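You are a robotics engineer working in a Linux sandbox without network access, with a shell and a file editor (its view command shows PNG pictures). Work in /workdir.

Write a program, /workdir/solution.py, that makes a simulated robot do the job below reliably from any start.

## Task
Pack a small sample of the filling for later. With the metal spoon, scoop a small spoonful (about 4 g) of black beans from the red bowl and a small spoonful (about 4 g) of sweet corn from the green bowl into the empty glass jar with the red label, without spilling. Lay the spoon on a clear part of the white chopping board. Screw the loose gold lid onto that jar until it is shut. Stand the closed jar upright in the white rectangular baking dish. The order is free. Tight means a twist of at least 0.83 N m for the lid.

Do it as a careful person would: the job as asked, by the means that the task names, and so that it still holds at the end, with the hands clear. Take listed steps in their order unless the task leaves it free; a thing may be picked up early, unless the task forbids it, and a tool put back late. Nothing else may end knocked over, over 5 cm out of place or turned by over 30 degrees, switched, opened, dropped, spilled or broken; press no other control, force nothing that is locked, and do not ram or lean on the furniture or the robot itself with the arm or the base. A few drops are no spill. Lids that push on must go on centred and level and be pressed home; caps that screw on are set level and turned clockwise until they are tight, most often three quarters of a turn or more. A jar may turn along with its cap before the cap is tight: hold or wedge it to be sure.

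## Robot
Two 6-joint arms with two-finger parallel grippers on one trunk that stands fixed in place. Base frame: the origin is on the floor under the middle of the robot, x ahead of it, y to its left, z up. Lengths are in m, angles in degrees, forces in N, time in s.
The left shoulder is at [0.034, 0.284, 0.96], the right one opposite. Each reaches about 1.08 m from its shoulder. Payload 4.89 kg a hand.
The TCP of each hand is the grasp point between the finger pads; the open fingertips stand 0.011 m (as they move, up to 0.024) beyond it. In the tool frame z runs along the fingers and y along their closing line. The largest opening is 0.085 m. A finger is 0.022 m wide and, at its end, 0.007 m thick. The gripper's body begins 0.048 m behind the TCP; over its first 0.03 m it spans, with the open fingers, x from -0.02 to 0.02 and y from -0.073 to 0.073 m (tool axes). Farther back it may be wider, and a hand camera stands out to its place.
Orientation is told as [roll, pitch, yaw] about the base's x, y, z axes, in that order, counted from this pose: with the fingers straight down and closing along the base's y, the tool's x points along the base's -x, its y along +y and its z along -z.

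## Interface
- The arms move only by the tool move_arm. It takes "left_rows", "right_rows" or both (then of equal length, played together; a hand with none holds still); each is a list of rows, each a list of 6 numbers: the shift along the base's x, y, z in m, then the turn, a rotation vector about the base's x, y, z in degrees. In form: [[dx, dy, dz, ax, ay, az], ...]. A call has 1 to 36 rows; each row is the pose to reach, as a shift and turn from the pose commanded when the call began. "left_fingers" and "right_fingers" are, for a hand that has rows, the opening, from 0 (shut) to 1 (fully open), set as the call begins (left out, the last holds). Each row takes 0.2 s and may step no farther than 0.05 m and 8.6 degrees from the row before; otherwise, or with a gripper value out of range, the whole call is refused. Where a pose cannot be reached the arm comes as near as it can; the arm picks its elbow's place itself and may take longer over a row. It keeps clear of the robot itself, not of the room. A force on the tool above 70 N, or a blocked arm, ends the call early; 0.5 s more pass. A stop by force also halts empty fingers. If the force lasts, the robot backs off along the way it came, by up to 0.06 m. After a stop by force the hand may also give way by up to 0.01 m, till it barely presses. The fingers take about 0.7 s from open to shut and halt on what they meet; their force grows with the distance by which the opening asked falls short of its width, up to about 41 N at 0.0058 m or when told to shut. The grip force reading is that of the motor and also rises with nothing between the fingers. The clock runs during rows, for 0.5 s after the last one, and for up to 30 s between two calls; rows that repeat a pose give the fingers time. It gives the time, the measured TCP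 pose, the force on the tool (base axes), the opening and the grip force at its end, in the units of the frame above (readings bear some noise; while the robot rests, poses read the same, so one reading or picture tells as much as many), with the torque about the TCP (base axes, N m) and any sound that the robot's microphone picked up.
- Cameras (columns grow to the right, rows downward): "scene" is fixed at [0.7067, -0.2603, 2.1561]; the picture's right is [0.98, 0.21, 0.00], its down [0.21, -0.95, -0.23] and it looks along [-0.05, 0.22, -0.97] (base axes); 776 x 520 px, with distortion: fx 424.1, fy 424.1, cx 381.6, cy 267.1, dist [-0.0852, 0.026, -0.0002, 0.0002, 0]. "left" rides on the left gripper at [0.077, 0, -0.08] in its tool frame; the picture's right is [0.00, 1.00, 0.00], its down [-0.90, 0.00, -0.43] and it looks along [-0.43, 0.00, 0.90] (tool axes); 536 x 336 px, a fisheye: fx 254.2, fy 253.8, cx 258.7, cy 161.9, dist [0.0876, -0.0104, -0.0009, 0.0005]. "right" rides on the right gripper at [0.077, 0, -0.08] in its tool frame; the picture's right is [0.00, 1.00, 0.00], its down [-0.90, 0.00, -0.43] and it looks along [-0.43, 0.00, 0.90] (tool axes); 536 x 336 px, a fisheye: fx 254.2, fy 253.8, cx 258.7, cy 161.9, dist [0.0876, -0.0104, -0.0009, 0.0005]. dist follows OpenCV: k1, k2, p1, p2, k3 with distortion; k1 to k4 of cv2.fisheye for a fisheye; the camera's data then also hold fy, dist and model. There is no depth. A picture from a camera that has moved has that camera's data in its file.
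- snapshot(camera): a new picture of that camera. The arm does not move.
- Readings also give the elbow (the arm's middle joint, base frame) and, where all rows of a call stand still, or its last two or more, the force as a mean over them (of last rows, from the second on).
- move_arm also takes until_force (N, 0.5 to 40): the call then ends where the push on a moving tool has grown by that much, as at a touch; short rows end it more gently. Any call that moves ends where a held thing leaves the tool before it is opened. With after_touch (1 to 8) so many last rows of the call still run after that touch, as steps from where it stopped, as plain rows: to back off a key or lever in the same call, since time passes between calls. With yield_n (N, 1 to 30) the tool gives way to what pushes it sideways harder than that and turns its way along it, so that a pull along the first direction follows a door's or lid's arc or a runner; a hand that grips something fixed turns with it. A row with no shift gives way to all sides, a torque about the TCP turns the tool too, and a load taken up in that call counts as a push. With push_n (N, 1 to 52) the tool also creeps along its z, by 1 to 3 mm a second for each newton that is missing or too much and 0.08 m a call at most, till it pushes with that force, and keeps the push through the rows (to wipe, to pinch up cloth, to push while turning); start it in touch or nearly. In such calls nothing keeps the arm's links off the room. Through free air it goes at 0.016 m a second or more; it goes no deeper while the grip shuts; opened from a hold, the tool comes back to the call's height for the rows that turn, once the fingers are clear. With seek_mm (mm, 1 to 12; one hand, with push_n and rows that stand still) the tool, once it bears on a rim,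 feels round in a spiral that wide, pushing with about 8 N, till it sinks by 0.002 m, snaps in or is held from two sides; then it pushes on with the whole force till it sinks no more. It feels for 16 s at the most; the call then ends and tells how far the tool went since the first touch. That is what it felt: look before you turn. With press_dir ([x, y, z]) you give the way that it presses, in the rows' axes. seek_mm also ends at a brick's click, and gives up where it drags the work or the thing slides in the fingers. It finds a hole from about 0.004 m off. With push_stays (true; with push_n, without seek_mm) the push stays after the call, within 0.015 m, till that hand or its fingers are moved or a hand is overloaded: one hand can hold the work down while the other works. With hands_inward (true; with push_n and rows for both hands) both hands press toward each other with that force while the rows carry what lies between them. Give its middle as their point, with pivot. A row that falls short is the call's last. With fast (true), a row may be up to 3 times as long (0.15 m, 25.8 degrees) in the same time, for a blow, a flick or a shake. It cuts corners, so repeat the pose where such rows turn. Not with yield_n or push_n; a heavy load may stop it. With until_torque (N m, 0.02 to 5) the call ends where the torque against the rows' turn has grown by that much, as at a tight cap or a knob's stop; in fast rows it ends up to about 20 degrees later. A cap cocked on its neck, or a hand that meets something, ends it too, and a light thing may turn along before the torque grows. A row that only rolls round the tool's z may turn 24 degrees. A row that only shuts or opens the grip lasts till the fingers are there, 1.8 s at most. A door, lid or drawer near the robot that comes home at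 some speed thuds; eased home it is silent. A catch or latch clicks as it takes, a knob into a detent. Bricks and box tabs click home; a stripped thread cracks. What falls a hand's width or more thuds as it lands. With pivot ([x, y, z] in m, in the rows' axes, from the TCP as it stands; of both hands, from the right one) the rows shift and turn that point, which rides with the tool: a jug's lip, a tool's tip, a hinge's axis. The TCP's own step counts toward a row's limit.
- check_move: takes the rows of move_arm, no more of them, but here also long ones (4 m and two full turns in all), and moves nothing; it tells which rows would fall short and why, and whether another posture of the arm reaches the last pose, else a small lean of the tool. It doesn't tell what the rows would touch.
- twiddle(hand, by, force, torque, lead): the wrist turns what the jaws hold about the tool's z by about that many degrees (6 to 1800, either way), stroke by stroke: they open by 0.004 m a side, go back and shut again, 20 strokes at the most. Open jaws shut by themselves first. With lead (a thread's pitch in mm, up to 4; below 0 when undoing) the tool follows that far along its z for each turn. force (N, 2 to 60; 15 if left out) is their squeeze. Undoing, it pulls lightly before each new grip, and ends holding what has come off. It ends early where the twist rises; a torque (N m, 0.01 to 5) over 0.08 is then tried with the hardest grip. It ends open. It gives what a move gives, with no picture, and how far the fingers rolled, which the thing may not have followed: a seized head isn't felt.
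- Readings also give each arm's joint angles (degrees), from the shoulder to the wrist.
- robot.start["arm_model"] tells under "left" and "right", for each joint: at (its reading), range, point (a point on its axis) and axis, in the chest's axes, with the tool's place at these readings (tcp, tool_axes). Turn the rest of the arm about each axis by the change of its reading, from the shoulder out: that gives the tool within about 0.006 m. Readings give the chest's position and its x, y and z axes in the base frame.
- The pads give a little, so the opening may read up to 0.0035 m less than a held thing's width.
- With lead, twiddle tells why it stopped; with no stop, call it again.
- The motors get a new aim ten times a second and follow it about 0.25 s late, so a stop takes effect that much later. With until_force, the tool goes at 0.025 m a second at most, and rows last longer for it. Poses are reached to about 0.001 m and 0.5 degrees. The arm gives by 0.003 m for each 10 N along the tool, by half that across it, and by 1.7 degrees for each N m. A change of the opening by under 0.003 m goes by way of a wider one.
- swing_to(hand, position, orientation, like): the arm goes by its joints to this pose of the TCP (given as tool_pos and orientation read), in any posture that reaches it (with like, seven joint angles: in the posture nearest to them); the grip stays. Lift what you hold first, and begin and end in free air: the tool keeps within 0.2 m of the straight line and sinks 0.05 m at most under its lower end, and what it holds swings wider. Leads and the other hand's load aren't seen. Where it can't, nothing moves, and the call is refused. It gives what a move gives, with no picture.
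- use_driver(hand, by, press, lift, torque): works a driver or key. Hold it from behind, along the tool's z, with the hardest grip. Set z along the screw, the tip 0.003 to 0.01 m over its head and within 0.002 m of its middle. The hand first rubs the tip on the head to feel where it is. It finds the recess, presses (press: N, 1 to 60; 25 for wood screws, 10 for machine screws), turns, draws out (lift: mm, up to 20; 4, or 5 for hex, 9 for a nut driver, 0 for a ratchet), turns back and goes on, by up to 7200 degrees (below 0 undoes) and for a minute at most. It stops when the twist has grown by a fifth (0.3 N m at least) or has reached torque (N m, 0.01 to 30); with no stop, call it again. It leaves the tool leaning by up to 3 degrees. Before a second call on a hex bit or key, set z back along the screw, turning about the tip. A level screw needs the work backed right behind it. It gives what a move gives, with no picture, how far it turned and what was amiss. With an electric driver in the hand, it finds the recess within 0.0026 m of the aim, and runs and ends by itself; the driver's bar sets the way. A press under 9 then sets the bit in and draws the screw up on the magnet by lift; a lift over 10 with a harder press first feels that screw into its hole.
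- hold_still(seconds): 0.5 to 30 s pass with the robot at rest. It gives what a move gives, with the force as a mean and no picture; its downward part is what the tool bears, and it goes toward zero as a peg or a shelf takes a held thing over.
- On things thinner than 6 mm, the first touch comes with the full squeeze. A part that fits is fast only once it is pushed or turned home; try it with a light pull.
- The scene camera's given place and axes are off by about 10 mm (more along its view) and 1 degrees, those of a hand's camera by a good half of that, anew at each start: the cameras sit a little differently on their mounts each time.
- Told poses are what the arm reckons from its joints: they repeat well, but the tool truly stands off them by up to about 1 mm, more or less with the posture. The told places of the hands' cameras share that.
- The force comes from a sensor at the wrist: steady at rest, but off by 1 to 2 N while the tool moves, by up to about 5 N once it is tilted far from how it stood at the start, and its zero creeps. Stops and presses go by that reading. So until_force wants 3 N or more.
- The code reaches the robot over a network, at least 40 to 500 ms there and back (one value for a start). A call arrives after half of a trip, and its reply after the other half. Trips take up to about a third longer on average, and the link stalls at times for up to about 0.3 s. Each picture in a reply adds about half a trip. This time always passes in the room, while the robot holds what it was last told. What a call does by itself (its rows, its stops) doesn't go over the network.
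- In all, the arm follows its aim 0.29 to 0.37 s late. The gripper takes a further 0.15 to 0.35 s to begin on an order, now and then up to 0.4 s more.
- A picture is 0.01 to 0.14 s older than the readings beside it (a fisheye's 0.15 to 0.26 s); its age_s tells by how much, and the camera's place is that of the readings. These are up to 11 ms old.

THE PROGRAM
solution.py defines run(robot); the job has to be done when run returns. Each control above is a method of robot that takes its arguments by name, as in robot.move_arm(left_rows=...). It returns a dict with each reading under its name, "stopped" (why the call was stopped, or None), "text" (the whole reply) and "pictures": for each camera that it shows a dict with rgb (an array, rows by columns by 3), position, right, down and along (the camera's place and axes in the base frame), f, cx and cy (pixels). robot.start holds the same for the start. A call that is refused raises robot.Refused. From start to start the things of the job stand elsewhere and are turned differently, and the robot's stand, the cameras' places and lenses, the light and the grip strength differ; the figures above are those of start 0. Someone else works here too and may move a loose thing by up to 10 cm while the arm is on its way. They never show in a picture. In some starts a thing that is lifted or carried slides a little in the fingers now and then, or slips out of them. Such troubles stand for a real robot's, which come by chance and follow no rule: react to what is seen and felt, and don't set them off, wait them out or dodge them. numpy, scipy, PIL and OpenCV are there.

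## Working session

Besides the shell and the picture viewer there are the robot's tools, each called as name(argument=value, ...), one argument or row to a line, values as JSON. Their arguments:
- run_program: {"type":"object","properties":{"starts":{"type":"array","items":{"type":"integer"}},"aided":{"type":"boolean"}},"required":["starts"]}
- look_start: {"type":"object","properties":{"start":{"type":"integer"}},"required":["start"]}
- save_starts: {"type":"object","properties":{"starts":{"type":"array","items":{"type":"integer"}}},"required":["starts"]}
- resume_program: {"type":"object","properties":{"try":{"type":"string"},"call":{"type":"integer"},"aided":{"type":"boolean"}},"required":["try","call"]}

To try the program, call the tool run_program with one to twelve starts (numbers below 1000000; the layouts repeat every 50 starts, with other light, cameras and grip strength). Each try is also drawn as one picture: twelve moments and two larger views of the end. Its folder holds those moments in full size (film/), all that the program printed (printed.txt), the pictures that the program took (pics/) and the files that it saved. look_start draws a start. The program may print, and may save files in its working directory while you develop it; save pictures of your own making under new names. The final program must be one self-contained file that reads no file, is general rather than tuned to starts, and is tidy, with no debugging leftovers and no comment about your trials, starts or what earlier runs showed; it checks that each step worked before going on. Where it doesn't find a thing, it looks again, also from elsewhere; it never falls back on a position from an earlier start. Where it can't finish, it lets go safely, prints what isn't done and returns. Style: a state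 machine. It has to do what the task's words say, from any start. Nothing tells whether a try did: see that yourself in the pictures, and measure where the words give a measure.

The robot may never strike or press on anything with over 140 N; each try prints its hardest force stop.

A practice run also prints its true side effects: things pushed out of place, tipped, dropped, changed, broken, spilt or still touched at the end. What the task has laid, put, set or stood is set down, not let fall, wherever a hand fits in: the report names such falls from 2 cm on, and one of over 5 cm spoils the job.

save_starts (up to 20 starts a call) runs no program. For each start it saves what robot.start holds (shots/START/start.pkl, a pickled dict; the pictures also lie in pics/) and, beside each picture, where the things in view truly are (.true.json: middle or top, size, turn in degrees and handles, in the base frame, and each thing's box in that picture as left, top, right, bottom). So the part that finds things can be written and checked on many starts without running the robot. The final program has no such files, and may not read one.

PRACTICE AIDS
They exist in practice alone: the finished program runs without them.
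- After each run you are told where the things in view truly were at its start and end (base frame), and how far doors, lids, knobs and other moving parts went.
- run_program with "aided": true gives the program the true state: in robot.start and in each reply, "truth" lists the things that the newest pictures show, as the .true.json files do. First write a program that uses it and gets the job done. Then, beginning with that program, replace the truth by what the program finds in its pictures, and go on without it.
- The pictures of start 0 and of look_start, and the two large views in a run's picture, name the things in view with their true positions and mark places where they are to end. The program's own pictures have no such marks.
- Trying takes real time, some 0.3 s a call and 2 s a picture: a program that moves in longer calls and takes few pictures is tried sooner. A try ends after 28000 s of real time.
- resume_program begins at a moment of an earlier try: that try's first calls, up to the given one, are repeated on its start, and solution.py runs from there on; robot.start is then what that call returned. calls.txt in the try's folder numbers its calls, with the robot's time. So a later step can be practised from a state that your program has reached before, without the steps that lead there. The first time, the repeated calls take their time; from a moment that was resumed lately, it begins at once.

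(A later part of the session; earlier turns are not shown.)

```bash
cd /workdir; cat dev/parts/35_ways.py
```

```text
# ---------------------------------------------------------------- ways of the spoon

SPOONFUL = 4.0
SPOON_GRIP = frame((-0.078, 0.0, 0.003), aim(0, 18)) @ frame((0.0, 0.0, -PAD_MIDDLE))


def spoon_at(tip, yaw, pitch, roll=0.0):
    return frame(tip, attitude(yaw, pitch, roll)) @ frame(-Spoon.tip)


def least_pitch(behind, above):
    """The flattest pitch at which the spoon clears a rim that far behind and above its tip."""
    for pitch in np.arange(0.0, 89.0, 0.5):
        along, _, up = attitude(0, pitch) @ np.insert(Spoon.underside, 1, 0, axis=1)[::-1].T
        if np.interp(-behind, along, up) >= above + 0.003 / np.cos(np.radians(pitch)):
            return pitch
    return 89.0


def course(vessel, keys):
    """Fill in a course of the tip (rows: ahead of the axis, height, pitch, roll) so that it clears the rim."""
    keys = np.array([(*key, 0.0)[:4] for key in keys])
    marks = np.r_[0, np.cumsum(np.ceil(np.abs(np.diff(keys, axis=0) / (0.005, 0.005, 5, 10)).max(1)))]
    rows = np.column_stack([np.interp(np.arange(marks[-1] + 1), marks, values) for values in keys.T])
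    rows[:, 2] = [max(pitch, least_pitch(ahead + vessel.mouth, vessel.height - z)) for ahead, z, pitch, _ in rows]
    return rows


def spoon_way(vessel, yaw, rows):
    return np.array([spoon_at(vessel.place + ahead * heading(yaw) + z * UP, yaw, pitch, roll)
                     for ahead, z, pitch, roll in rows])


def showing(bowl):
    """Where the spoon is held up to the cameras."""
    return 0.0, bowl.height + 0.06, 10


def scooping(bowl):
    """Dip the tip into the filling, push it to the far wall and lift it along the wall."""
    level, wall, bottom = bowl.level, bowl.mouth - 0.0085, bowl.level - bowl.depth
    return course(bowl, [showing(bowl), (-0.01, level + 0.03, 45), (-0.016, level + 0.012, 52), (-0.003, bottom, 52),
                         (0.012, bottom, 38), (wall - 0.02, bottom, 25), (wall - 0.005, bottom + 0.003, 20),
                         (wall - 0.002, level + 0.004, 15), (wall, level + 0.014, 10), (wall, bowl.height + 0.002, 5),
                         (wall - 0.01, bowl.height + 0.025, 5), showing(bowl)])


def emptying(bowl, winding):
    """Roll the spoon over, low in the bowl, so that its load falls back."""
    low = (0.02, bowl.level + 0.024, 35)
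    return course(bowl, [showing(bowl), low, (*low, -80 * winding), (0.01, bowl.height + 0.02, 25, -30 * winding),
                         showing(bowl)])


def pouring(jar):
    """From just short of the jar, put the tip into its mouth and tip the spoon."""
    keys = [(-0.025, 0.04, 10), (0.012, 0.027, 15), (0.012, 0.006, 25), (0.012, -0.005, 38), (0.008, -0.013, 50),
            (0.008, -0.018, 62), (0.008, -0.018, 68)]
    return course(jar, [(ahead, jar.height + z, pitch) for ahead, z, pitch in keys])


def clear_places(board, view):
    """Poses in which the spoon lies on bare board, each with its distance from all else."""
    chart = Chart((-0.16, -0.136), (0.16, 0.136), 0.002)
    rgb, seen = view.sample(placed(board.pose, chart.points(board.height)))
    bare = seen & (rgb[..., 2] > 0.6 * np.median(rgb[seen][:, 2]))
    free = chart.step * ndimage.distance_transform_edt(np.pad(bare, 1))[1:-1, 1:-1]
    outline = np.concatenate(mirrored(Spoon.edge, (1, -1, 1)))
    for x, y, yaw in itertools.product(np.arange(-0.12, 0.121, 0.015), np.arange(-0.1, 0.101, 0.0125), range(0, 360, 15)):
        pose = frame((x, y, board.height), attitude(yaw))
        margin = ndimage.map_coordinates(free, chart.cell(placed(pose, outline)).T, order=0).min()
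        if margin > 0.008:
            yield board.pose @ pose, margin


def laying(hold, rest, pitch):
    """The tool's way to lay the spoon: its bowl is set down first, then the handle turns down between the pads."""
    rocked = [rest @ frame(Spoon.hub, attitude(0, angle)) @ frame(-Spoon.hub) @ np.linalg.inv(hold) @ frame(PAD_MIDDLE * UP)
              for angle in np.linspace(pitch, 7, 4)]
    way = [drawn_back(frame(spot(pads), rocked[0][:3, :3]), PAD_MIDDLE) for pads in rocked]
    return [raised(way[0], 0.05), *way]


def over_jar(place, yaw, height):
    """The tool's pose that holds the lid's lower edge that high over the rim of a jar at this place."""
    return frame(place + (Jar.height + LID_PICK + height) * UP, aim(yaw, 90))


def load_on(spoon_pose, view, filling):
    """The area of the spoon's bowl that the filling covers, in square mm."""
    chart = Chart((0.03, -0.026), (0.102, 0.026), 0.0005)
    points = chart.points(0.013)
    inside = np.zeros(chart.shape, np.uint8)
    rim = np.concatenate([Spoon.edge[10:], (Spoon.edge[10:] * (1, -1, 1))[::-1]])
    cv2.fillPoly(inside, [np.round(chart.cell(rim)[:, ::-1]).astype(np.int32)], 1)
    tint, _ = view.sample(placed(spoon_pose, points), view.tints[filling])
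    return float((tint * inside).sum() * 0.25)
```

```bash
cd /workdir; cat dev/parts/40_job.py
```

```text
# ---------------------------------------------------------------- the job

USUAL_COUNTER = 0.9
# Where the left hand looks at the counter from: x, y, height, yaw, dip.  The right hand mirrors it.
TOUR = [(0.58, 0.42, 0.33, 180, 90), (0.62, 0.36, 0.27, 270, 60), (0.78, 0.32, 0.31, 290, 55),
        (0.62, 0.24, 0.27, 80, 72)]
HOVER = 0.07                            # height of the last look before a grasp from above
SPOON_PICK, LID_PICK = 0.026, 0.0225    # the TCP's height over the thing's foot in these grasps
TIGHT = 1.05                            # N m: the twist to which the lid is turned
STEPS = ("beans in the jar", "corn in the jar", "spoon on the board", "lid tight", "jar in the dish")


class Job:
    """The state machine.  Each state is a method that does and checks one step and returns the next state."""

    def __init__(self, robot):
        self.link, self.room = Link(robot), Room(USUAL_COUNTER)
        self.left, self.right = self.arms = [Arm(self.link, name, self.room) for name in ("left", "right")]
        self.left.partner, self.right.partner = self.right, self.left
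        self.bare = None                # places at which the counter was seen to be bare
        self.to_scoop = [self.room.beans, self.room.corn]
        self.lid_on = False
        self.done = set()
        self.trouble = None

    def run(self, state):
        setbacks = collections.Counter()
        while state:
            try:
                state = state()
            except Trouble as trouble:
                print(f"{state.__name__}: {trouble}")
                self.trouble = trouble
                setbacks[state.__name__] += 1
                state = self.recover if max(setbacks.values()) <= 4 else self.give_up

    def next_step(self):
        """The state that goes on from how things stand."""
        spoon = self.room.spoon
        if self.bare is None:
            return self.survey
        if "spoon on the board" not in self.done:
            if spoon.carrier is not self.right:
                return self.pass_spoon if spoon.carrier else self.pick_spoon
            return self.lay_spoon if not self.to_scoop else self.pour if spoon.level_only else self.scoop
        if "lid tight" not in self.done:
            return self.hold_jar
        return self.carry_jar if self.room.jar.carrier else self.grip_jar

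    # -- looking

    def tour(self, shift=(0.0, 0.0, 0.0), turn=0.0):
        """Pictures of the whole counter, from the hands that are free."""
        views = []
        for (x, y, height, yaw, dip), arm in itertools.product(TOUR, self.arms):
            place = np.array([x, arm.side * y, self.room.counter + height]) + shift
            with contextlib.suppress(OutOfReach):
                if not arm.held:
                    arm.go(frame(place, aim(arm.side * (yaw + turn), dip)))
                    views.append(arm.look())
        return views

    def view_from(self, arm, target, distance, elevation, offside=15.0):
        ways = [[pose] for pose in arm.viewpoints(target, distance, elevation, offside)]
        arm.go(arm.best(ways, need=0.012, beside=arm.fixed_beside())[0])
        return arm.look()

    def locate(self, thing, views, chart):
        """Find the thing in the views; tells whether it was seen."""
        base = self.room.counter + thing.base

        def allowed(pose):
            return thing.base > 0 or self.room.footroom(spot(pose), (thing,)) > 0

        fits = [find(thing, views, chart, base, allowed)]
        if thing.rest is not None:
            fits.append(settled(thing, frame(at_height(thing.place, base), attitude(thing.yaw)), views))
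        pose, score = max(fits, key=lambda fit: fit[1])
        if score >= thing.plain:
            thing.rest = pose
        return score >= thing.plain

    def sight(self, thing, views):
        """Find the thing again near its last place; tells how far it has moved."""
        before = thing.place
        if not self.locate(thing, views, Chart.around(before, 0.13, 0.0025)):
            raise Lost(thing, "is not to be seen at its place")
        return apart(before, thing.place)

    def search(self, thing):
        """Look for a thing round its last place, and then all over the counter, from ever other sides."""
        if thing.rest is not None:
            thing.rest = frame(at_height(thing.place, self.room.counter + thing.base), attitude(thing.yaw))
            views = []
            for arm, elevation in itertools.product(self.arms, (75, 55)):
                with contextlib.suppress(OutOfReach):
                    if not arm.held:
                        views.append(self.view_from(arm, thing.place + thing.height / 2 * UP, 0.34, elevation))
                        if self.locate(thing, views, Chart.around(thing.place, 0.2, 0.0025)):
                            return
        for shift, turn in (((0.0, 0.0, 0.0), 0), ((0.05, 0.08, -0.02), 25), ((-0.03, -0.08, 0.0), -25)):
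            views = self.tour(shift, turn)
            if views and self.locate(thing, views, WORK_AREA):
                return
        raise Trouble(f"the {thing.name} is nowhere to be seen")

    def refit_spoon(self, views):
        """Find how the spoon sits in the hand: it may have slid, or turned about the pads."""
        spoon = self.room.spoon
        arm = spoon.carrier
        pads = arm.pose @ frame(PAD_MIDDLE * UP)
        turned = np.array([pads @ frame(axes=attitude(0, pitch)) @ np.linalg.inv(pads) @ spoon.pose
                           for pitch in np.arange(-24, 24.1, 0.75)])
        slides = np.array([frame((x, y, 0.0)) for x in np.arange(-0.014, 0.0141, 0.002) for y in (-0.0015, 0, 0.0015)])
        guesses = (turned[:, None] @ slides).reshape(-1, 4, 4)

        def score(poses):
            return likeness(spoon, poses, views, spoon.outline)

        moves = np.diag([0.001, 0.0007, 0.001, 0.0, 0.7, 0.5])[[0, 1, 2, 4, 5]]
        pose, likeliest = climb(score, guesses[score(guesses).argmax()], moves, rounds=2)
        if likeliest < 0.5:
            raise Trouble("the spoon is not to be seen in the hand")
        arm.hold = np.linalg.inv(arm.pose) @ pose

    def survey(self):
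        """Look the counter over, calibrate the cameras on it and find the things."""
        room = self.room
        views = [arm.look() for arm in self.arms] + self.tour()
        errors, room.counter, bare = calibrate(views, room.counter)
        for arm in self.arms:
            arm.mount_error = errors[arm.name]
        for thing in [thing for thing in room.things if not self.locate(thing, views, WORK_AREA)]:
            self.search(thing)
        self.bare = bare
        return self.pick_spoon

    # -- taking and setting down

    def pick_way(self, arm, thing, height, yaws, gap):
        """Where the hand hovers over a flat thing and where it grasps it; the first yaws are the better."""
        grasps = [frame(thing.place + height * UP, aim(yaw, 90)) for yaw in yaws]
        above, _ = arm.best([[raised(grasp, HOVER), raised(grasp, 0.006)] for grasp in grasps],
                            [0.008 * k for k in range(len(grasps))], need=0.003, gap=gap, ignore=(thing,),
                            beside=arm.fixed_beside())
        return above, raised(above, -HOVER)

    def pick(self, arm, thing, way, gap, widths):
        """Take a flat thing from above, after a last look from just over it."""
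        for _ in range(4):
            arm.go(way()[0], gap=gap)
            self.sight(thing, [arm.look()])
            above, grasp = way()
            lengths, turns = strides([arm.pose, above])
            if lengths[0] < 0.008 and turns[0] < 12:
                break
        else:
            raise Trouble(f"the {thing.name} does not stay in place")
        arm.follow([raised(grasp, 0.03)], STEADY)
        if arm.follow([grasp], GENTLE, until_force=7) and arm.pose[2, 3] > grasp[2, 3] + 0.003:
            raise Lost(thing, "or something else is under a finger")
        arm.grip(0.0)
        if not widths[0] < arm.gap < widths[1]:
            raise Lost(thing, "is not squarely between the fingers")
        arm.take(thing)
        arm.follow([raised(grasp, 0.03)], GENTLE)

    def set_down(self, arm, pose):
        """Lower what the hand holds until it stands, near this pose of the tool."""
        arm.go(raised(pose, 0.02), STEADY)
        if not arm.follow([raised(pose, -0.008)], CREEP, until_force=4):
            raise Trouble(f"the {arm.held.name} meets no ground")

    def free_places(self, thing, near, room_needed):
        """Places of bare counter with that much room round them, the nearest first."""
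        places = np.unique(np.round(self.bare[:, :2] / 0.02), axis=0) * 0.02
        places = [at_height(place, self.room.counter) for place in sorted(places, key=lambda place: apart(place, near))]
        return (place for place in places if place[0] > self.bare[:, 0].min() + room_needed / 2
                and self.room.footroom(place, (thing,)) > room_needed)

    # -- the spoon

    def spoon_pick_way(self, arm):
        spoon = self.room.spoon
        return self.pick_way(arm, spoon, SPOON_PICK, [spoon.yaw + turn for turn in (0, -6, 6, -12, 12)], 0.036)

    def take_spoon(self, arm):
        self.pick(arm, self.room.spoon, lambda: self.spoon_pick_way(arm), 0.036, (0.004, 0.013))
        arm.hold = np.linalg.inv(frame(SPOON_PICK * UP, aim(0, 90)))
        self.room.spoon.base, self.room.spoon.level_only = 0.0, False

    def pick_spoon(self):
        try:
            self.spoon_pick_way(self.left)
        except OutOfReach:
            return self.fetch_spoon
        self.take_spoon(self.left)
        return self.pass_spoon

    def fetch_spoon(self):
        """The right hand brings a spoon that lies out of the left hand's reach nearer to it."""
        arm = self.right
        places = itertools.islice(self.free_places(self.room.spoon, (0.6, 0.2), 0.11), 40)
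        ways = [[frame(place + (SPOON_PICK + 0.02) * UP, aim(180, 90))] for place in places]
        goal = raised(arm.best(ways, [0.0001 * k for k in range(len(ways))], gap=0.036)[0], -0.02)
        self.take_spoon(arm)
        arm.go(raised(goal, 0.02), STEADY)
        arm.follow([goal], GENTLE, until_force=5)
        arm.let_go(0.036, HOVER)
        return self.pick_spoon

    def pass_spoon(self):
        """The left hand offers the handle, low over free counter, and the right hand takes it by its end."""
        room, giver, taker = self.room, self.left, self.right
        offers = [frame((x, y, room.counter + height), attitude(yaw, 15)) for height in (0.1, 0.16, 0.22)
                  for x in (0.55, 0.62, 0.69) for y in (0.0, 0.1, 0.2, 0.3, 0.4, 0.5) for yaw in (70, 95)]
        offers = [offers[k] for k in giver.ranked([[giver.carrying(offer)] for offer in offers], need=0.02)]
        risks = [0.1 * offer[2, 3] + 0.01 * apart(spot(offer), room.spoon.place)
                 - 0.3 * min(room.footroom(placed(offer, Spoon.edge)), 0.05) for offer in offers]
        _, grip = taker.best([[drawn_back(offer @ SPOON_GRIP, 0.05), offer @ SPOON_GRIP] for offer in offers], risks,
                             need=0.015, gap=0.04)
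        giver.go(giver.carrying(grip @ np.linalg.inv(SPOON_GRIP)))
        taker.go(drawn_back(room.spoon.pose @ SPOON_GRIP, 0.05), gap=0.04)
        self.refit_spoon([giver.look(), taker.look()])
        grip = room.spoon.pose @ SPOON_GRIP
        taker.follow([drawn_back(grip, 0.04), grip], (0.012, 4.0))
        taker.grip(0.0)
        if not 0.007 < taker.gap < 0.016:
            raise Trouble("the right hand has missed the spoon's handle")
        taker.take(room.spoon)
        giver.let_go(WIDEST_GAP, HOVER)
        return self.next_step()

    def approaches(self, vessel, rows, winding):
        """The yaws, each with the tool's way, at which the spoon can run a course; the best first."""
        arm, yaws = self.right, range(-90, 181, 10)
        ways = [arm.carrying(spoon_way(vessel, yaw, rows[::2])) for yaw in yaws]
        return [(yaws[k], ways[k]) for k in arm.ranked(ways, ignore=(vessel,), need=0.008)
                if arm.winding(ways[k][0]) == winding]

    def take_stations(self, approaches, target, distance):
        """Bring the spoon to the start of a course, and the left camera to where it watches; gives the yaw."""
        for offsets in ((0, -20, 20, -40, 40), (-60, 60, -80, 80, -100, 100)):
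            for yaw, way in approaches:
                posts = self.left.viewpoints(placed(way[0] @ self.right.hold, [target])[0], distance, 56, 18,
                                             [yaw + 180 + offset for offset in offsets])
                swept = self.right.balls(way[::2]).reshape(-1, 4)
                order = self.left.ranked([[post] for post in posts], [0.0004 * abs(offset) for offset in offsets],
                                         beside=swept)
                with contextlib.suppress(OutOfReach):
                    if order:
                        self.right.go(way[0], STEADY if self.room.spoon.level_only else BRISK)
                        self.left.go(posts[order[0]])
                        return yaw
        raise OutOfReach("the spoon finds no way in")

    def inspect(self, vessel):
        """Look at the spoon and at the vessel below it; gives the load and how far the vessel has moved."""
        views = [self.left.look(), self.right.look()]
        self.refit_spoon(views)
        return self.to_scoop[0].weigh(self.room.spoon.pose, views[0]), self.sight(vessel, views)

    def scoop(self):
        """Scoop until the spoon holds what the jar lacks; a load that is too large goes back."""
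        bowl, jar, spoon, arm = self.to_scoop[0], self.room.jar, self.room.spoon, self.right
        approaches = []
        for winding in arm.winding(arm.pose) * np.array([1, -1]):
            if self.approaches(jar, pouring(jar), winding):
                approaches += self.approaches(bowl, np.concatenate([scooping(bowl), emptying(bowl, winding)]), winding)
        yaw = self.take_stations(approaches, (0.07, 0.0, 0.012), 0.14)
        _, moved = self.inspect(bowl)
        for attempt in range(10):
            if moved > 0.015:
                return self.scoop
            arm.follow(arm.carrying(spoon_way(bowl, yaw, scooping(bowl))), SCOOPING)
            load, moved = self.inspect(bowl)
            excess = bowl.given + load - SPOONFUL
            if abs(excess) < 0.8 + 0.1 * attempt:
                spoon.level_only = True
                return self.pour
            bowl.depth = float(np.clip(bowl.depth - 0.0007 * np.clip(excess, -4, 4), -0.004, 0.016))
            if excess > 0:
                arm.follow(arm.carrying(spoon_way(bowl, yaw, emptying(bowl, arm.winding(arm.pose)))), STEADY)
        raise Trouble(f"no spoonful of the right size comes out of the {bowl.name}")

    def pour(self):
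        bowl, jar, spoon, arm = self.to_scoop[0], self.room.jar, self.room.spoon, self.right
        yaw = self.take_stations(self.approaches(jar, pouring(jar), arm.winding(arm.pose)), (0.085, 0.0, 0.0), 0.165)
        load, moved = self.inspect(jar)
        if moved > 0.015:
            return self.pour
        way = arm.carrying(spoon_way(jar, yaw, pouring(jar)))
        arm.follow(way, GENTLE)
        arm.follow(way[::-1], STEADY)
        left_over, _ = self.inspect(jar)
        spoon.level_only = False
        TAG[0] = "in jar"
        self.view_from(self.left, jar.place + jar.height * UP, 0.13, 90, 22)
        self.done.add(STEPS[0] if bowl is self.room.beans else STEPS[1])
        self.to_scoop.pop(0)
        return self.next_step()

    def lay_spoon(self):
        board, spoon, arm = self.room.board, self.room.spoon, self.right
        view = self.view_from(self.left, board.place, 0.4, 58)
        self.sight(board, [view])
        self.left.rest()
        places = sorted(clear_places(board, view), key=lambda place: apart(spot(place[0]), arm.base) - 10 * place[1])
        options = [(rest, margin, pitch) for rest, margin in places[:150] for pitch in (14, 22, 30)]
        ways = [laying(arm.hold, rest, pitch) for rest, _, pitch in options]
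        order = arm.ranked([way[:2] + [raised(way[-1], 0.02)] for way in ways],
                           [0.0003 * pitch - min(margin, 0.03) for _, margin, pitch in options],
                           need=0.015, laden=False, gap=0.04)
        if not order:
            raise OutOfReach("no clear part of the board is within reach")
        way, rest = ways[order[0]], options[order[0]][0]
        arm.go(way[0])
        arm.follow([raised(way[1], 0.008)], STEADY)
        arm.follow(way[1:], (0.005, 4.0), until_force=8)
        arm.let_go(0.04, 0.05)
        spoon.rest, spoon.base = rest, board.height
        arm.grip(WIDEST_GAP)
        if self.sight(spoon, [self.view_from(arm, spoon.place, 0.24, 65)]) > 0.02:
            return self.pick_spoon
        self.done.add("spoon on the board")
        return self.next_step()

    # -- the lid

    def side_grips(self, dip, rolls):
        """Ways in which a hand closes in on the jar's side."""
        middle = self.room.jar.place + (0.082 + 0.0003 * dip) * UP
        grips = [drawn_back(frame(middle, aim(yaw, dip, roll)), 0.00022 * dip)
                 for yaw in range(-180, 180, 10) for roll in rolls]
        return [[drawn_back(grip, 0.075), drawn_back(grip, 0.035), grip] for grip in grips]

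    def seize_jar(self, arm, way):
        """Grip the jar by this way, after a last look with both cameras; tells whether it was still there."""
        jar, before = self.room.jar, self.room.jar.place
        arm.go(way[0], gap=WIDEST_GAP)
        arm.anchored = True
        views = [self.view_from(arm.partner, jar.place + 0.11 * UP, 0.27, 55, 12), arm.look()]
        arm.anchored = False
        if self.sight(jar, views) > 0.012:
            return False
        arm.follow([shifted(pose, jar.place - before) for pose in way], (0.012, 4.0))
        arm.grip(0.0)
        if not 0.069 < arm.gap < 0.08:
            raise Lost(jar, "is not between the fingers")
        self.sight(jar, [arm.partner.look(), arm.look()])
        arm.take(jar)
        return True

    def lid_pick_way(self):
        return self.pick_way(self.right, self.room.lid, LID_PICK, (180, 225, 135, 270, 90), WIDEST_GAP)

    def hold_jar(self):
        """The left hand holds the jar still, at a place where the right hand can turn the lid on it."""
        jar, holder, capper = self.room.jar, self.left, self.right
        fetching = [] if self.lid_on or capper.held else list(self.lid_pick_way())
        for place in itertools.chain([jar.place], itertools.islice(self.free_places(jar, jar.place, 0.06), 80)):
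            turning = [over_jar(place, yaw, -0.01) for yaw in range(60, 301, 30)]
            if not capper.ranked([turning + [over_jar(place, 300, 0.02)]], ignore=(jar,), need=0.012, laden=False):
                continue
            swept = capper.balls(turning + fetching, gap=0.069, laden=False).reshape(-1, 4) - (0, 0, 0, 0.012)
            shift, ways = place - jar.place, self.side_grips(20, (180,))
            for k in holder.ranked([way + [shifted(way[-1], shift)] for way in ways], need=0.003, gap=WIDEST_GAP,
                                   ignore=(jar,), beside=swept):
                if not self.seize_jar(holder, ways[k]):
                    return self.hold_jar
                if shift.any():
                    holder.follow([raised(holder.pose, 0.015)], GENTLE)
                    self.set_down(holder, shifted(ways[k][-1], shift))
                    holder.part_with_held()
                    self.sight(jar, [self.view_from(capper, jar.place + 0.11 * UP, 0.27, 55, 12), holder.look()])
                    holder.take(jar)
                holder.anchored = True
                return self.tighten if self.lid_on else self.set_lid if capper.held else self.pick_lid
        raise OutOfReach("the hands cannot reach the jar and the lid together")

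    def pick_lid(self):
        self.pick(self.right, self.room.lid, self.lid_pick_way, WIDEST_GAP, (0.055, 0.066))
        TAG[0] = "lid in hand"
        self.right.look()
        return self.set_lid

    def lid_depth(self):
        """How far the held lid has come down over the jar's rim."""
        return over_jar(self.room.jar.place, 0, 0.0)[2, 3] - self.right.pose[2, 3]

    def set_lid(self):
        """Set the lid level on the neck and turn it on by hand until the thread has it."""
        arm, place = self.right, self.room.jar.place
        arm.go(over_jar(place, 270, 0.02), STEADY)
        arm.look(), self.left.look()
        arm.follow([over_jar(place, 270, -0.015)], CREEP, until_force=5)
        print("lid at", self.lid_depth(), arm.reading("force"))
        print(self.link.call("move_arm", right_rows=[[0] * 6], push_n=8, seek_mm=4)["text"][:400])
        print("lid at", self.lid_depth(), arm.reading("force"), spot(arm.pose) - self.room.jar.place)
        for _ in range(3):
            arm.follow([arm.pose @ frame(axes=attitude(60))], (0.01, 8.0), push_n=6, until_torque=TIGHT)
            print("lid at", self.lid_depth(), arm.reading("force"), arm.reading("ft_torque"))
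        arm.part_with_held()
        self.room.lid.rest, self.lid_on = None, True
        return self.tighten

    def tighten(self):
        arm = self.right
        reply = self.link.call("twiddle", hand=arm.name, by=720, force=40, torque=TIGHT, lead=3)
        print(reply["text"][:300], "lid at", self.lid_depth())
        self.done.add("lid tight")
        arm.let_go(WIDEST_GAP, 0.03)
        arm.rest()
        self.left.let_go(WIDEST_GAP, 0.075)
        return self.grip_jar

    # -- the dish

    def into_dish(self, hold):
        """Ways that lower the jar, held like this, to the floor of the dish; and a penalty for each."""
        dish = self.room.dish
        places = placed(dish.pose, [(x, y, dish.floor) for x in (0, -0.04, 0.04) for y in (0, -0.02, 0.02)])
        feet = [frame(place, attitude(yaw)) for place in places for yaw in range(0, 360, 10)]
        return ([[raised(foot, height) @ np.linalg.inv(hold) for height in (dish.height + 0.02, 0.0)] for foot in feet],
                [0.2 * apart(spot(foot), dish.place) for foot in feet])

    def grip_jar(self):
        """Take the jar so that the hand will clear the dish's rim."""
        jar = self.room.jar
        self.sight(self.room.dish, [self.view_from(self.left, self.room.dish.place, 0.38, 58)])
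        for arm, dip in itertools.product(self.arms, (35, 27)):
            ways = self.side_grips(dip, (180,))
            for k in arm.ranked(ways, ignore=(jar,), gap=WIDEST_GAP, need=0.008)[:2]:
                if arm.ranked(*self.into_dish(np.linalg.inv(ways[k][-1]) @ jar.pose), ignore=(jar,), gap=0.075):
                    return self.carry_jar if self.seize_jar(arm, ways[k]) else self.grip_jar
        raise OutOfReach("no hand can bring the jar to the dish")

    def carry_jar(self):
        jar, dish = self.room.jar, self.room.dish
        arm = jar.carrier
        arm.partner.rest()
        arm.follow([raised(arm.pose, 0.015)], GENTLE)
        above, down = arm.best(*self.into_dish(arm.hold), laden=False)
        arm.go(above, STEADY)
        TAG[0] = "over dish"
        arm.look()
        arm.follow([raised(down, 0.02)], GENTLE)
        if not arm.follow([raised(down, -0.008)], CREEP, until_force=4):
            raise Trouble("the jar meets no floor in the dish")
        arm.let_go(WIDEST_GAP, 0.09)
        jar.base = dish.floor
        self.sight(jar, [self.view_from(arm, jar.place + 0.1 * UP, 0.3, 50)])
        self.done.add("jar in the dish")
        arm.rest()
        return None

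    # -- setbacks

    def recover(self):
        """Let go of what stands, back off, and find what has gone astray."""
        trouble = self.trouble
        for arm in self.arms:
            if arm.anchored or not arm.held:
                arm.anchored = False
                arm.let_go(arm.gap + 0.03, 0.06)
                arm.grip(WIDEST_GAP)
        if isinstance(trouble, Lost):
            self.search(trouble.thing)
        return self.next_step()

    def give_up(self):
        print("Not done:", ", ".join(step for step in STEPS if step not in self.done))
        return None


def run(robot):
    job = Job(robot)
    job.run(job.survey)
```

```bash
cd /workdir; cat dev/build.py dev/logger.py dev/dry.py dev/dry_stubs.py dev/dryall.sh; ls runs | tail -30
```

```text
"""build.py [final] [extra=file] [resume=dir:state[:n]] [stop=state]"""
import sys,glob,pickle
opt=dict(a.split('=',1) if '=' in a else (a,1) for a in sys.argv[1:])
src=''.join(open(f).read().rstrip()+'\n\n\n' for f in sorted(glob.glob('/workdir/dev/parts/*.py'))).rstrip()+'\n'
if 'final' not in opt:
    if 'extra' in opt: src+='\n\n'+open(opt['extra']).read()
    src+=open('/workdir/dev/logger.py').read()
    if 'stop' in opt: src+='STOP_AT=%r\n'%opt['stop']
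    if 'resume' in opt:
        d,state,*n=opt['resume'].split(':'); log=pickle.load(open(glob.glob('/workdir/'+d+'/**/log.pkl',recursive=True)[0],'rb'))
        s=[e for e in log['events'] if e['state']==state][int(n[0]) if n else 0]; s['arm_model']=log.get('arm_model')
        src+='RESUME=%r\n'%pickle.dumps(s); print('resume',d,'call',s['calls'])
open('/workdir/solution.py','w').write(src); compile(src,'solution.py','exec')


# ---- development logging
import pickle, traceback, functools
LOG={'views':[],'events':[]}; TAG=['']; CTX={}
NAMES={'bean bowl':'bean bowl','corn bowl':'corn bowl','sauce jar':'jar','lid':'lid','spoon':'spoon','chopping board':'board','dish':'dish'}
np.set_printoptions(suppress=True,precision=4,linewidth=200)
_LOGF=open('log.txt','w'); say=print
def print(*a,**k): say(*a,**k,file=_LOGF,flush=True)
def now(): return CTX['job'].link.readings['t']
def true_of(thing):
    for t in CTX['job'].link.readings.get('truth') or []:
        if NAMES.get(t['name'])==thing.name and (thing.name!='board' or 'top' in t): return t
_vinit=View.__init__
def _vlog(self,picture,hand,err,balls):
    _vinit(self,picture,hand,err,balls)
    e=dict(hand=hand,err=np.array(err),balls=balls.astype(np.float32),origin=self.told_origin,sum=int(self.rgb.sum()),tag=TAG[0])
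    job=CTX.get('job')
    if job and hasattr(job,'arms'):
        for A in job.arms: e[A.name]=dict(pose=A.pose,gap=A.gap,hold=A.hold,held=A.held.name if A.held else None)
        r=job.link.readings; e['t']=r['t']; e['truth']=r.get('truth')
        e['belief']={t.name:t.pose for t in job.room.things if t.rest is not None}; e['counter']=job.room.counter
    LOG['views'].append(e); self.entry=e; self.index=len(LOG['views'])-1
View.__init__=_vlog
_climb=climb
def climb(*a,**k):
    r=_climb(*a,**k); CTX.setdefault('scores',[]).append(r[1]); return r
def wrapm(name,after=None,before=None):
    f=getattr(Job,name)
    @functools.wraps(f)
    def g(self,*a,**k):
        c=before(self,*a,**k) if before else None
        r=f(self,*a,**k)
        if after: after(self,r,c,*a,**k)
        return r
    setattr(Job,name,g)
wrapm('__init__',before=lambda self,robot: CTX.update(job=self))
def err_of(thing):
    t=true_of(thing)
    if not t: return ''
    return 'err %s'%((thing.place[:2]-np.array(t.get('centre') or t['top'])[:2])*1000).round(1)
def _loc(self,r,c,thing,views,*a,**k):
    sc=sorted(CTX['scores'],reverse=True)
    print('  %.0f locate %s %s views %s best %.2f rest %s'%(now(),thing.name,r,[v.index for v in views][-2:],sc[0] if sc else 0,' '.join('%.2f'%s for s in sc[1:4])), '%s %d %s'%(thing.place[:2].round(4),round(thing.yaw),err_of(thing)) if r else '')
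wrapm('locate',_loc,lambda self,*a,**k: CTX.update(scores=[]))
def _refit(self,r,c,views):
    sp=self.room.spoon; d=np.linalg.inv(c)@sp.pose
    for v in views: v.entry['spoon']=sp.pose
    t=true_of(sp)
    print('  %.0f refit %.2f views %s shift %s turn %s'%(now(),CTX['scores'][-1],[v.index for v in views],(spot(d)*1000).round(1),Rotation.from_matrix(d[:3,:3]).as_rotvec(True).round(1)), 'err %s'%((placed(sp.pose,[(0,0,0.009)])[0]-t['centre'])*1000).round(1) if t else '')
wrapm('refit_spoon',_refit,lambda self,views: self.room.spoon.pose)
_cal=calibrate
def calibrate(*a):
    r=_cal(*a); print('  calibrated z %.4f'%r[1],len(r[2]),(r[0]['left']*1000).round(1),(r[0]['right']*1000).round(1)); return r
def _insp(self,r,c,vessel):
    b=self.to_scoop[0]; LOG['views'][-2]['tag']='load %s %.4f'%(b.filling,b.depth); print('load %s %s depth %.4f -> %.2f g (%d)'%(vessel.name,b.filling,b.depth,r[0],r[0]*b.cover))
wrapm('inspect',_insp)
def snapshot_state(job,state):
    return dict(state=state,calls=CTX.get('calls',0),counter=job.room.counter,rest=[t.rest for t in job.room.things],
        arms=[(a.mount_error,a.held.name if a.held else None,a.hold,a.anchored) for a in job.arms],
        to_scoop=[b.name for b in job.to_scoop],done=set(job.done),bare=job.bare,lid_on=job.lid_on,extra=[{k:v for k,v in t.__dict__.items() if k in('base','level_only','depth','given')} for t in job.room.things])
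def restore(job,s):
    job.room.counter=s['counter']; by={t.name:t for t in job.room.things}
    for t,r in zip(job.room.things,s['rest']): t.rest=r
    for a,(e,h,hold,anch) in zip(job.arms,s['arms']):
        a.mount_error,a.hold,a.anchored=e,hold,anch
        if h: a.held=by[h]; by[h].carrier=a
    job.to_scoop=[by[n] for n in s['to_scoop']]; job.done=set(s['done'])
    job.bare,job.lid_on=s['bare'],s['lid_on']
    for t,e in zip(job.room.things,s['extra']): t.__dict__.update(e)
for _n in [n for n in 'survey feel_counter pick_spoon fetch_spoon pass_spoon scoop pour lay_spoon hold_jar pick_lid set_lid tighten carry_jar grip_jar finish recover give_up'.split() if hasattr(Job,n)]:
    def _b(self,*a,_n=_n,**k):
        TAG[0]=_n; print('== %s t=%.0f call=%d'%(_n,now(),CTX.get('calls',0))); LOG['events'].append(snapshot_state(self,_n))
        if _n==globals().get('STOP_AT'): raise SystemExit
    wrapm(_n,before=_b)
_call=Link.call
def _lcall(self,control,**a):
    r=_call(self,control,**a); CTX['calls']=CTX.get('calls',0)+1
    if r.get('stopped'): print('  %.0f stop [%s] %s'%(r['t'],control,r['stopped'][:70]),'L',np.array(r['left_tool_pos']),np.array(r['left_force']),'R',np.array(r['right_tool_pos']),np.array(r['right_force']))
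    return r
Link.call=_lcall
_run=run
def run(robot):
    try:
        if globals().get('RESUME'):
            s=pickle.loads(RESUME); CTX['calls']=s['calls']
            robot.start.setdefault('arm_model',s['arm_model']); LOG['arm_model']=s['arm_model']
            job=Job(robot); restore(job,s); job.run(getattr(job,s['state']))
        else:
            LOG['arm_model']=robot.start['arm_model']; _run(robot)
    except SystemExit: pass
    except Exception: print(traceback.format_exc(limit=-6)); say(traceback.format_exc(limit=-1)[-300:])
    finally:
        print('end t=%.0f'%now()); say(sorted(CTX['job'].done)); pickle.dump(LOG,open('log.pkl','wb'))
import sys; sys.path.insert(0,'/workdir/dev')
exec(open('/workdir/dev/off.py').read())
import traceback
TAG=['']; EXPERIMENT={'black':[0.003],'yellow':[0.008]}
class Dry(FakeRobot):
    def move_arm(s,**a):
        if 'until_force' in a and s.state in('hold_jar','set_lid','carry_jar','lay_spoon'): 
            r=FakeRobot.move_arm(s,**a); r['stopped']='as much as was asked' if s.stops(a) else None
        else: r=FakeRobot.move_arm(s,**a); r['stopped']=None
        for n in('left','right'):
            if a.get(n+'_fingers')==0: r[n+'_finger_gap']=s.r[n+'_finger_gap']={'pick_spoon':0.0076,'fetch_spoon':0.0076,'pass_spoon':0.012,'pick_lid':0.061,'set_lid':0.061,'tighten':0.061,'hold_jar':0.075,'grip_jar':0.075}.get(s.state,0)
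        return r
    def stops(s,a): return True
def dry(k,rng=None,verbose=False):
    rb=Dry(k); job=Job(rb); T=true_things(k); job.room.counter=0.91
    if rng is not None:
        for _ in range(100):
            n=rng.choice(['jar','lid','spoon','beans','corn']); P=shifted(T[n],heading(rng.uniform(0,360))*rng.uniform(0.04,0.1))
            if P[0,3]>0.45 and all(apart(spot(P),spot(T[m]))>(0.13 if m not in('board','dish') else 0.2) for m in T if m!=n): T[n]=P; break
    for n,p in T.items(): getattr(job.room,n).rest=p@frame((-0.02*(n=='board'),0,0))
    job.locate=lambda *a,**k: True; job.refit_spoon=lambda v:None
    state=job.survey; out=[]
    while state:
        rb.state=state.__name__; r0=rb.rows; t=time.time()
        try: state=state()
        except Trouble as e: out.append(f'FAIL {rb.state}: {e}'); break
        out.append(f'{rb.state[:9]} {rb.rows-r0}'+(f'({time.time()-t:.0f}s)' if time.time()-t>2.5 else ''))
        if len(out)>30: break
    print(k,' | '.join(out),flush=True); return job
Arm.look=lambda self:None; Arm.view_of=lambda *a:None
settled=lambda thing,pose,views:(pose,1.0); load_on=lambda p,v,f:320 if f=='black' else 640
calibrate=lambda *a:({'left':0,'right':0},0.91,np.array([(x,y,0.91) for x in np.arange(0.5,0.8,0.02) for y in np.arange(-0.5,0.6,0.02)]))
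if os.path.exists('/workdir/dev/dry_stubs.py'): exec(open('/workdir/dev/dry_stubs.py').read())
if __name__=='__main__':
    seed=int(os.environ.get('SEED',0))
    for k in map(int,sys.argv[1:]): dry(k,np.random.default_rng(seed*100+k) if seed else None)
class _V:
    def sample(s,points):
        rgb=np.full(points.shape,200.0); rgb[(np.abs(points[...,0]-0.965)<0.05)&(np.abs(points[...,1]+0.27)<0.095)]=0; rgb[points[...,1]>-0.105]=0
        return rgb,np.ones(points.shape[:2],bool)
Arm.look=lambda self:_V()
Dry.twiddle=lambda s,**a: dict(s.r,text='the twist at the wrist rose to the torque asked for',stopped='the twist at the wrist rose to the torque asked for')
_mv=Dry.move_arm
Dry.move_arm=lambda s,**a: dict(_mv(s,**a),text='')
_print=print
def print(*a,**k):
    if isinstance(a[0],int): _print(*a,**k)
cd /workdir; (python3 dev/dry.py 0 1 2 3 4 5 6 7 8 9 > /tmp/o1 2>&1 &  python3 dev/dry.py 10 11 12 13 14 15 16 17 18 19 > /tmp/o2 2>&1; wait); cat /tmp/o1 /tmp/o2
002_start3
003_start12
004_start17
005_start15
005_start17
006_start17
007_start17
008_start13
009_start17
010_start3
012_start50
012_start52
013_start51
013_start54
013_start55
013_start57
013_start58
013_start60
013_start62
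013_start66
013_start68
013_start69
014_start50
014_start51
015_start52
015_start53
```

```bash
cd /workdir; grep -n "twiddle" -B12 -A10 dev/e*.py | head -120; ls runs; grep -rl twiddle runs/*/calls.txt
```

```text
dev/e7.py-24-    Rr.play(turn_path(Rr,[jar[0],jar[1],1.12],180,180,90,90))
dev/e7.py-25-    Rr.snap(); L.snap()
dev/e7.py-26-    Rr.go([jar[0],jar[1],1.095],smooth=True); Rr.snap(); brief_truth(L.snap())
dev/e7.py-27-    Rr.go([jar[0],jar[1],1.065],step=0.003,until_force=5); brief_truth(Rr.snap()); L.snap()
dev/e7.py-28-    print(Rr.r['text'])
dev/e7.py-29-    for k in range(6):
dev/e7.py-30-        R1=rot(Z,-24)@Rr.R
dev/e7.py-31-        ps=[(Rr.p,rot(Z,-8*i)@Rr.R) for i in range(1,4)]
dev/e7.py-32-        Rr.play(ps,push_n=6,until_torque=1.1)
dev/e7.py-33-        print(Rr.r['text'][:900])
dev/e7.py-34-        Rr.sync()
dev/e7.py-35-        brief_truth(Rr.snap()) if k%2 else None
dev/e7.py:36:    r=robot.twiddle(hand='right',by=720,force=40,torque=1.1,lead=3)
dev/e7.py-37-    print(r['text']); Rr.r=r; Rr.sync(); brief_truth(Rr.snap()); L.snap()
dev/e7.py-38-    Rr.go(Rr.p+[0,0,0.08]); brief_truth(Rr.snap()); L.snap()
dev/e7.py-39-    L.grip(1,2); L.go(L.p-0.08*z); brief_truth(L.snap())
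002_start3
003_start12
004_start17
005_start15
005_start17
006_start17
007_start17
008_start13
009_start17
010_start3
012_start50
012_start52
013_start51
013_start54
013_start55
013_start57
013_start58
013_start60
013_start62
013_start66
013_start68
013_start69
014_start50
014_start51
015_start52
015_start53
runs/010_start3/calls.txt
```

```bash
cd /workdir; cat dev/off.py | head -120; cat dev/loads.py
```

```text
"""offline helpers"""
import glob, json, os, sys, time, pickle
from PIL import Image
for _f in sorted(glob.glob('/workdir/dev/parts/*.py')): exec(compile(open(_f).read(),_f,'exec'))
np.set_printoptions(suppress=True,precision=4,linewidth=200)
def loadpic(f):
    d=json.load(open(f[:-4]+'.json')); d['rgb']=np.array(Image.open(f).convert('RGB')); return d
def loadrun(d):
    """views of a run, with the log's entries"""
    log=pickle.load(open(glob.glob(d+'/**/log.pkl',recursive=True)[0],'rb')); out=[]
    fs=[f for f in sorted(glob.glob(d+'/pics/*.png')) if 'scene' not in f]
    for e in log['views']:
        for f in fs:
            if e['hand'] in os.path.basename(f) and np.allclose(json.load(open(f[:-4]+'.json'))['position'],e['origin'],atol=1e-6) and np.array(Image.open(f).convert('RGB')).sum()==e['sum']:
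                v=View(loadpic(f),e['hand'],e['err'],e['balls']); v.file=f; v.log=e; v.tag=e['tag']; out.append(v); fs.remove(f); break
        else: print('no picture for',e['tag'])
    return out,log
def plane(v,o,ex,ey,w,h,res):
    a,b=np.meshgrid((np.arange(w)-w/2)*res,(np.arange(h)-h/2)*res)
    return v.sample(np.array(o)+a[...,None]*np.array(ex)+b[...,None]*np.array(ey))[0].astype(np.uint8)
from cam0 import grid
def save(im,f='/tmp/a.png'): Image.fromarray(np.clip(im,0,255).astype(np.uint8)).save(f)
def tile(ims,cols):
    h=max(i.shape[0] for i in ims);w=max(i.shape[1] for i in ims)
    out=np.zeros((h*((len(ims)+cols-1)//cols),w*cols,3),np.uint8)
    for k,i in enumerate(ims):
        if i.ndim==2: i=np.dstack([i]*3)
        out[(k//cols)*h:(k//cols)*h+i.shape[0],(k%cols)*w:(k%cols)*w+i.shape[1]]=np.clip(i,0,255)
    return out
NAMES={'bean bowl':'beans','corn bowl':'corn','sauce jar':'jar','lid':'lid','spoon':'spoon','chopping board':'board','dish':'dish'}
def true_things(s):
    T={}
    for f in glob.glob(f'/workdir/shots/{s%50}/pics/*.true.json'):
        for t in json.load(open(f))['things']: T[NAMES[t['name']]]=frame(at_height(t.get('centre') or t['top'],0.91),attitude(t['yaw']))
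    if 'lid' not in T: T['lid']=frame(spot(T['board'])+[-0.36,-0.03,0],attitude(-90))
    return T
class FakeRobot:
    """kinematic stand-in"""
    class Refused(Exception): pass
    def __init__(s,k):
        s.start=pickle.load(open(f'/workdir/shots/{k}/start.pkl','rb')); s.r=dict(s.start); s.rows=0; s.calls=0
    def move_arm(s,**a):
        for n in('left','right'):
            if n+'_rows' in a:
                rows=np.array(a[n+'_rows']); s.rows+=len(rows); s.calls+=1; assert len(rows)<=36,len(rows)
                P=np.array([np.eye(4)]+[frame(r[:3],Rotation.from_rotvec(r[3:],True).as_matrix()) for r in rows]); l,t=strides(P)
                assert l.max()<=0.05 and t.max()<=8.6,(l,t)
                s.r[n+'_tool_pos']=np.array(s.r[n+'_tool_pos'])+rows[-1,:3]
                s.r[n+'_orientation']=(Rotation.from_rotvec(rows[-1,3:],True)*Rotation.from_euler('xyz',s.r[n+'_orientation'],True)).as_euler('xyz',True)
                if n+'_fingers' in a: s.r[n+'_finger_gap']=a[n+'_fingers']*0.085
        return dict(s.r)
def fake(k):
    room=Room(0.91); link=Link(FakeRobot(k)); L,R=Arm(link,'left',room),Arm(link,'right',room); L.partner,R.partner=R,L
    for n,p in true_things(k).items(): getattr(room,n).rest=p
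    return room,L,R
def dataset():
    D={}
    for k,(vl,e,z) in pickle.load(open('/tmp/data.pkl','rb')).items():
        vs=[]
        for f,l in vl:
            v=View(loadpic('/workdir/'+f),l['hand'],e[l['hand']],l['balls']); v.file=f; v.log=l; v.tag=l['tag']; vs.append(v)
        D[k]=vs
    return D
def overlay(v,thing,pose,col=(0,255,255),im=None,scale=1,outline=None):
    im=cv2.resize(v.rgb,None,fx=scale,fy=scale,interpolation=cv2.INTER_CUBIC) if im is None else im
    o=np.concatenate([w for k,w,_ in thing.signs if k=='edge']) if outline is None else outline
    for p in v.pixels(placed(pose,o.mean(1))): cv2.circle(im,tuple(int(round(x)) for x in ((p+0.5)*scale-0.5)*8),6,col,-1,cv2.LINE_AA,3)
    return im
import sys; sys.path.insert(0,'/workdir/dev')
exec(open('/workdir/dev/off.py').read())
ims=[]
for d in sys.argv[1:]:
    vs,log=loadrun(d)
    for v in vs:
        if v.hand=='left' and v.tag.startswith('load'):
            P=v.log['spoon']; im=plane(v,placed(P,[(0.066,0,0.013)])[0],P[:3,1],P[:3,0],240,320,0.00025)
            for e in np.concatenate(mirrored(Spoon.edge[8:],(1,-1,1))): cv2.circle(im,(int(e[1]/0.00025+120),int((e[0]-0.066)/0.00025+160)),1,(0,255,255),-1)
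            cv2.putText(im,'%s %d'%(v.tag.split()[2],load_on(P,v,v.tag.split()[1])),(2,14),0,0.5,(0,255,0),1); ims.append(im)
save(tile(ims,6))
```

```bash
cd /workdir; cut -c1-420 runs/010_start3/printed.txt | tail -60
```

```text
left_tool_pos: [0.5722, 0.0546, 0.9997]
left_orientation: [0.2, -70.0, -10.4]
left_force: [-1.4, -1.9, 0.0]
left_ft_torque: [0.27, 0.14, 0.41]
left_finger_gap: 0.0751
left_finger_force: 46.8
left_joint angles: [30.5, 27.5, 0.0, 125.0, 221.3, 109.0, 7.1]
left_elbow: [0.226, 0.3142, 1.337]
right_tool_pos: [0.5767, 0.0535, 1.0815]
right_orientation: [0.3, 0.2, -143.8]
right_force: [1.1, -1.9, 5.3]
right_ft_torque: [-0.16, -0.17, 0.08]
right_finger_gap: 0.0609
right_finger_force: 47.3
right_joint angles: [31.6, 27.4, 0.0, 64.7, 92.3, 90.3, 175.4]
right_elbow: [0.2229, -0.312, 1.337]
right joints allow a turn about the tool's z of: [0.0, -350.0]
chest position: [-0.0002, 0.0, 0.96]
chest axes: [[1.0, 0.0, 0.0001], [0.0, 1.0, 0.0], [-0.0001, 0.0, 1.0]]
snap right  
    {'name': 'sauce jar', 'centre': [0.576, 0.053, 0.989], 'yaw': 46.0, 'tilt': 0, 'foot_top_z': [0.91, 1.068]}
    {'name': 'lid', 'centre': [0.576, 0.053, 1.066], 'yaw': 126.0, 'tilt': 0, 'foot_top_z': [1.059, 1.073]}
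t: 61.7
left_tool_pos: [0.5724, 0.0546, 0.9997]
left_orientation: [0.2, -70.0, -10.3]
left_force: [-1.1, -2.6, 0.2]
left_mean force: [-1.01, -3.11, 0.35]
left_ft_torque: [0.17, 0.07, 0.36]
left_finger_gap: 0.0751
left_finger_force: 47.5
left_joint angles: [30.5, 27.5, 0.0, 124.9, 221.2, 109.2, 7.2]
left_elbow: [0.226, 0.3142, 1.337]
right_tool_pos: [0.5763, 0.0529, 1.0808]
right_orientation: [0.2, 0.5, -55.8]
right_force: [0.0, 0.0, 0.0]
right_mean force: [-0.06, 0.0, -0.03]
right_ft_torque: [0.01, 0.0, 0.0]
right_finger_gap: 0.0757
right_finger_force: 0.0
right_joint angles: [31.3, 27.2, 0.0, 65.1, 92.5, 89.5, 87.1]
right_elbow: [0.2218, -0.3129, 1.3382]
chest position: [-0.0001, 0.0, 0.96]
chest axes: [[1.0, 0.0, 0.0], [0.0, 1.0, 0.0], [0.0, 0.0, 1.0]]
fingers rolled: 109.0
strokes: 3
stopped: the twist at the wrist rose to the torque asked for
snap right  
    {'name': 'sauce jar', 'centre': [0.576, 0.053, 0.989], 'yaw': 46.0, 'tilt': 0, 'foot_top_z': [0.91, 1.068]}
    {'name': 'lid', 'centre': [0.576, 0.053, 1.065], 'yaw': -18.0, 'tilt': 0, 'foot_top_z': [1.058, 1.072]}
snap left  
[63.6] R  real 2.8 pos [0.5761, 0.0528, 1.1604] err [-0.2 -0.1 -0.4] F [0.0, -0.4, -0.1] T [0.06, 0.01, 0.0] gap 0.0757 q [31, 28, 0, 52, 80, 90, 87]  
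snap right  
    {'name': 'sauce jar', 'centre': [0.576, 0.053, 0.989], 'yaw': 46.0, 'tilt': 0, 'foot_top_z': [0.91, 1.068]}
    {'name': 'lid', 'centre': [0.576, 0.053, 1.065], 'yaw': -18.0, 'tilt': 0, 'foot_top_z': [1.058, 1.072]}
snap left  
[65.7] L grip real 2.3 pos [0.5724, 0.0546, 0.9997] err [ 0.1 -0.1  0.3] F [-0.84, -2.39, 0.34] T [0.2, 0.1, 0.31] gap 0.0852 q [30, 28, 0, 125, 221, 109, 7]  
[66.8] L  real 1.6 pos [0.4982, 0.0675, 1.0269] err [-0.1 -0.2  0.2] F [-0.1, -2.6, 0.6] T [0.22, 0.13, 0.37] gap 0.0852 q [35, 18, 0, 134, 220, 113, 9]  
snap left  
    {'name': 'sauce jar', 'centre': [0.576, 0.053, 0.989], 'yaw': 46.0, 'tilt': 0, 'foot_top_z': [0.91, 1.068]}
    {'name': 'lid', 'centre': [0.576, 0.053, 1.065], 'yaw': -18.0, 'tilt': 0, 'foot_top_z': [1.058, 1.072]}
```

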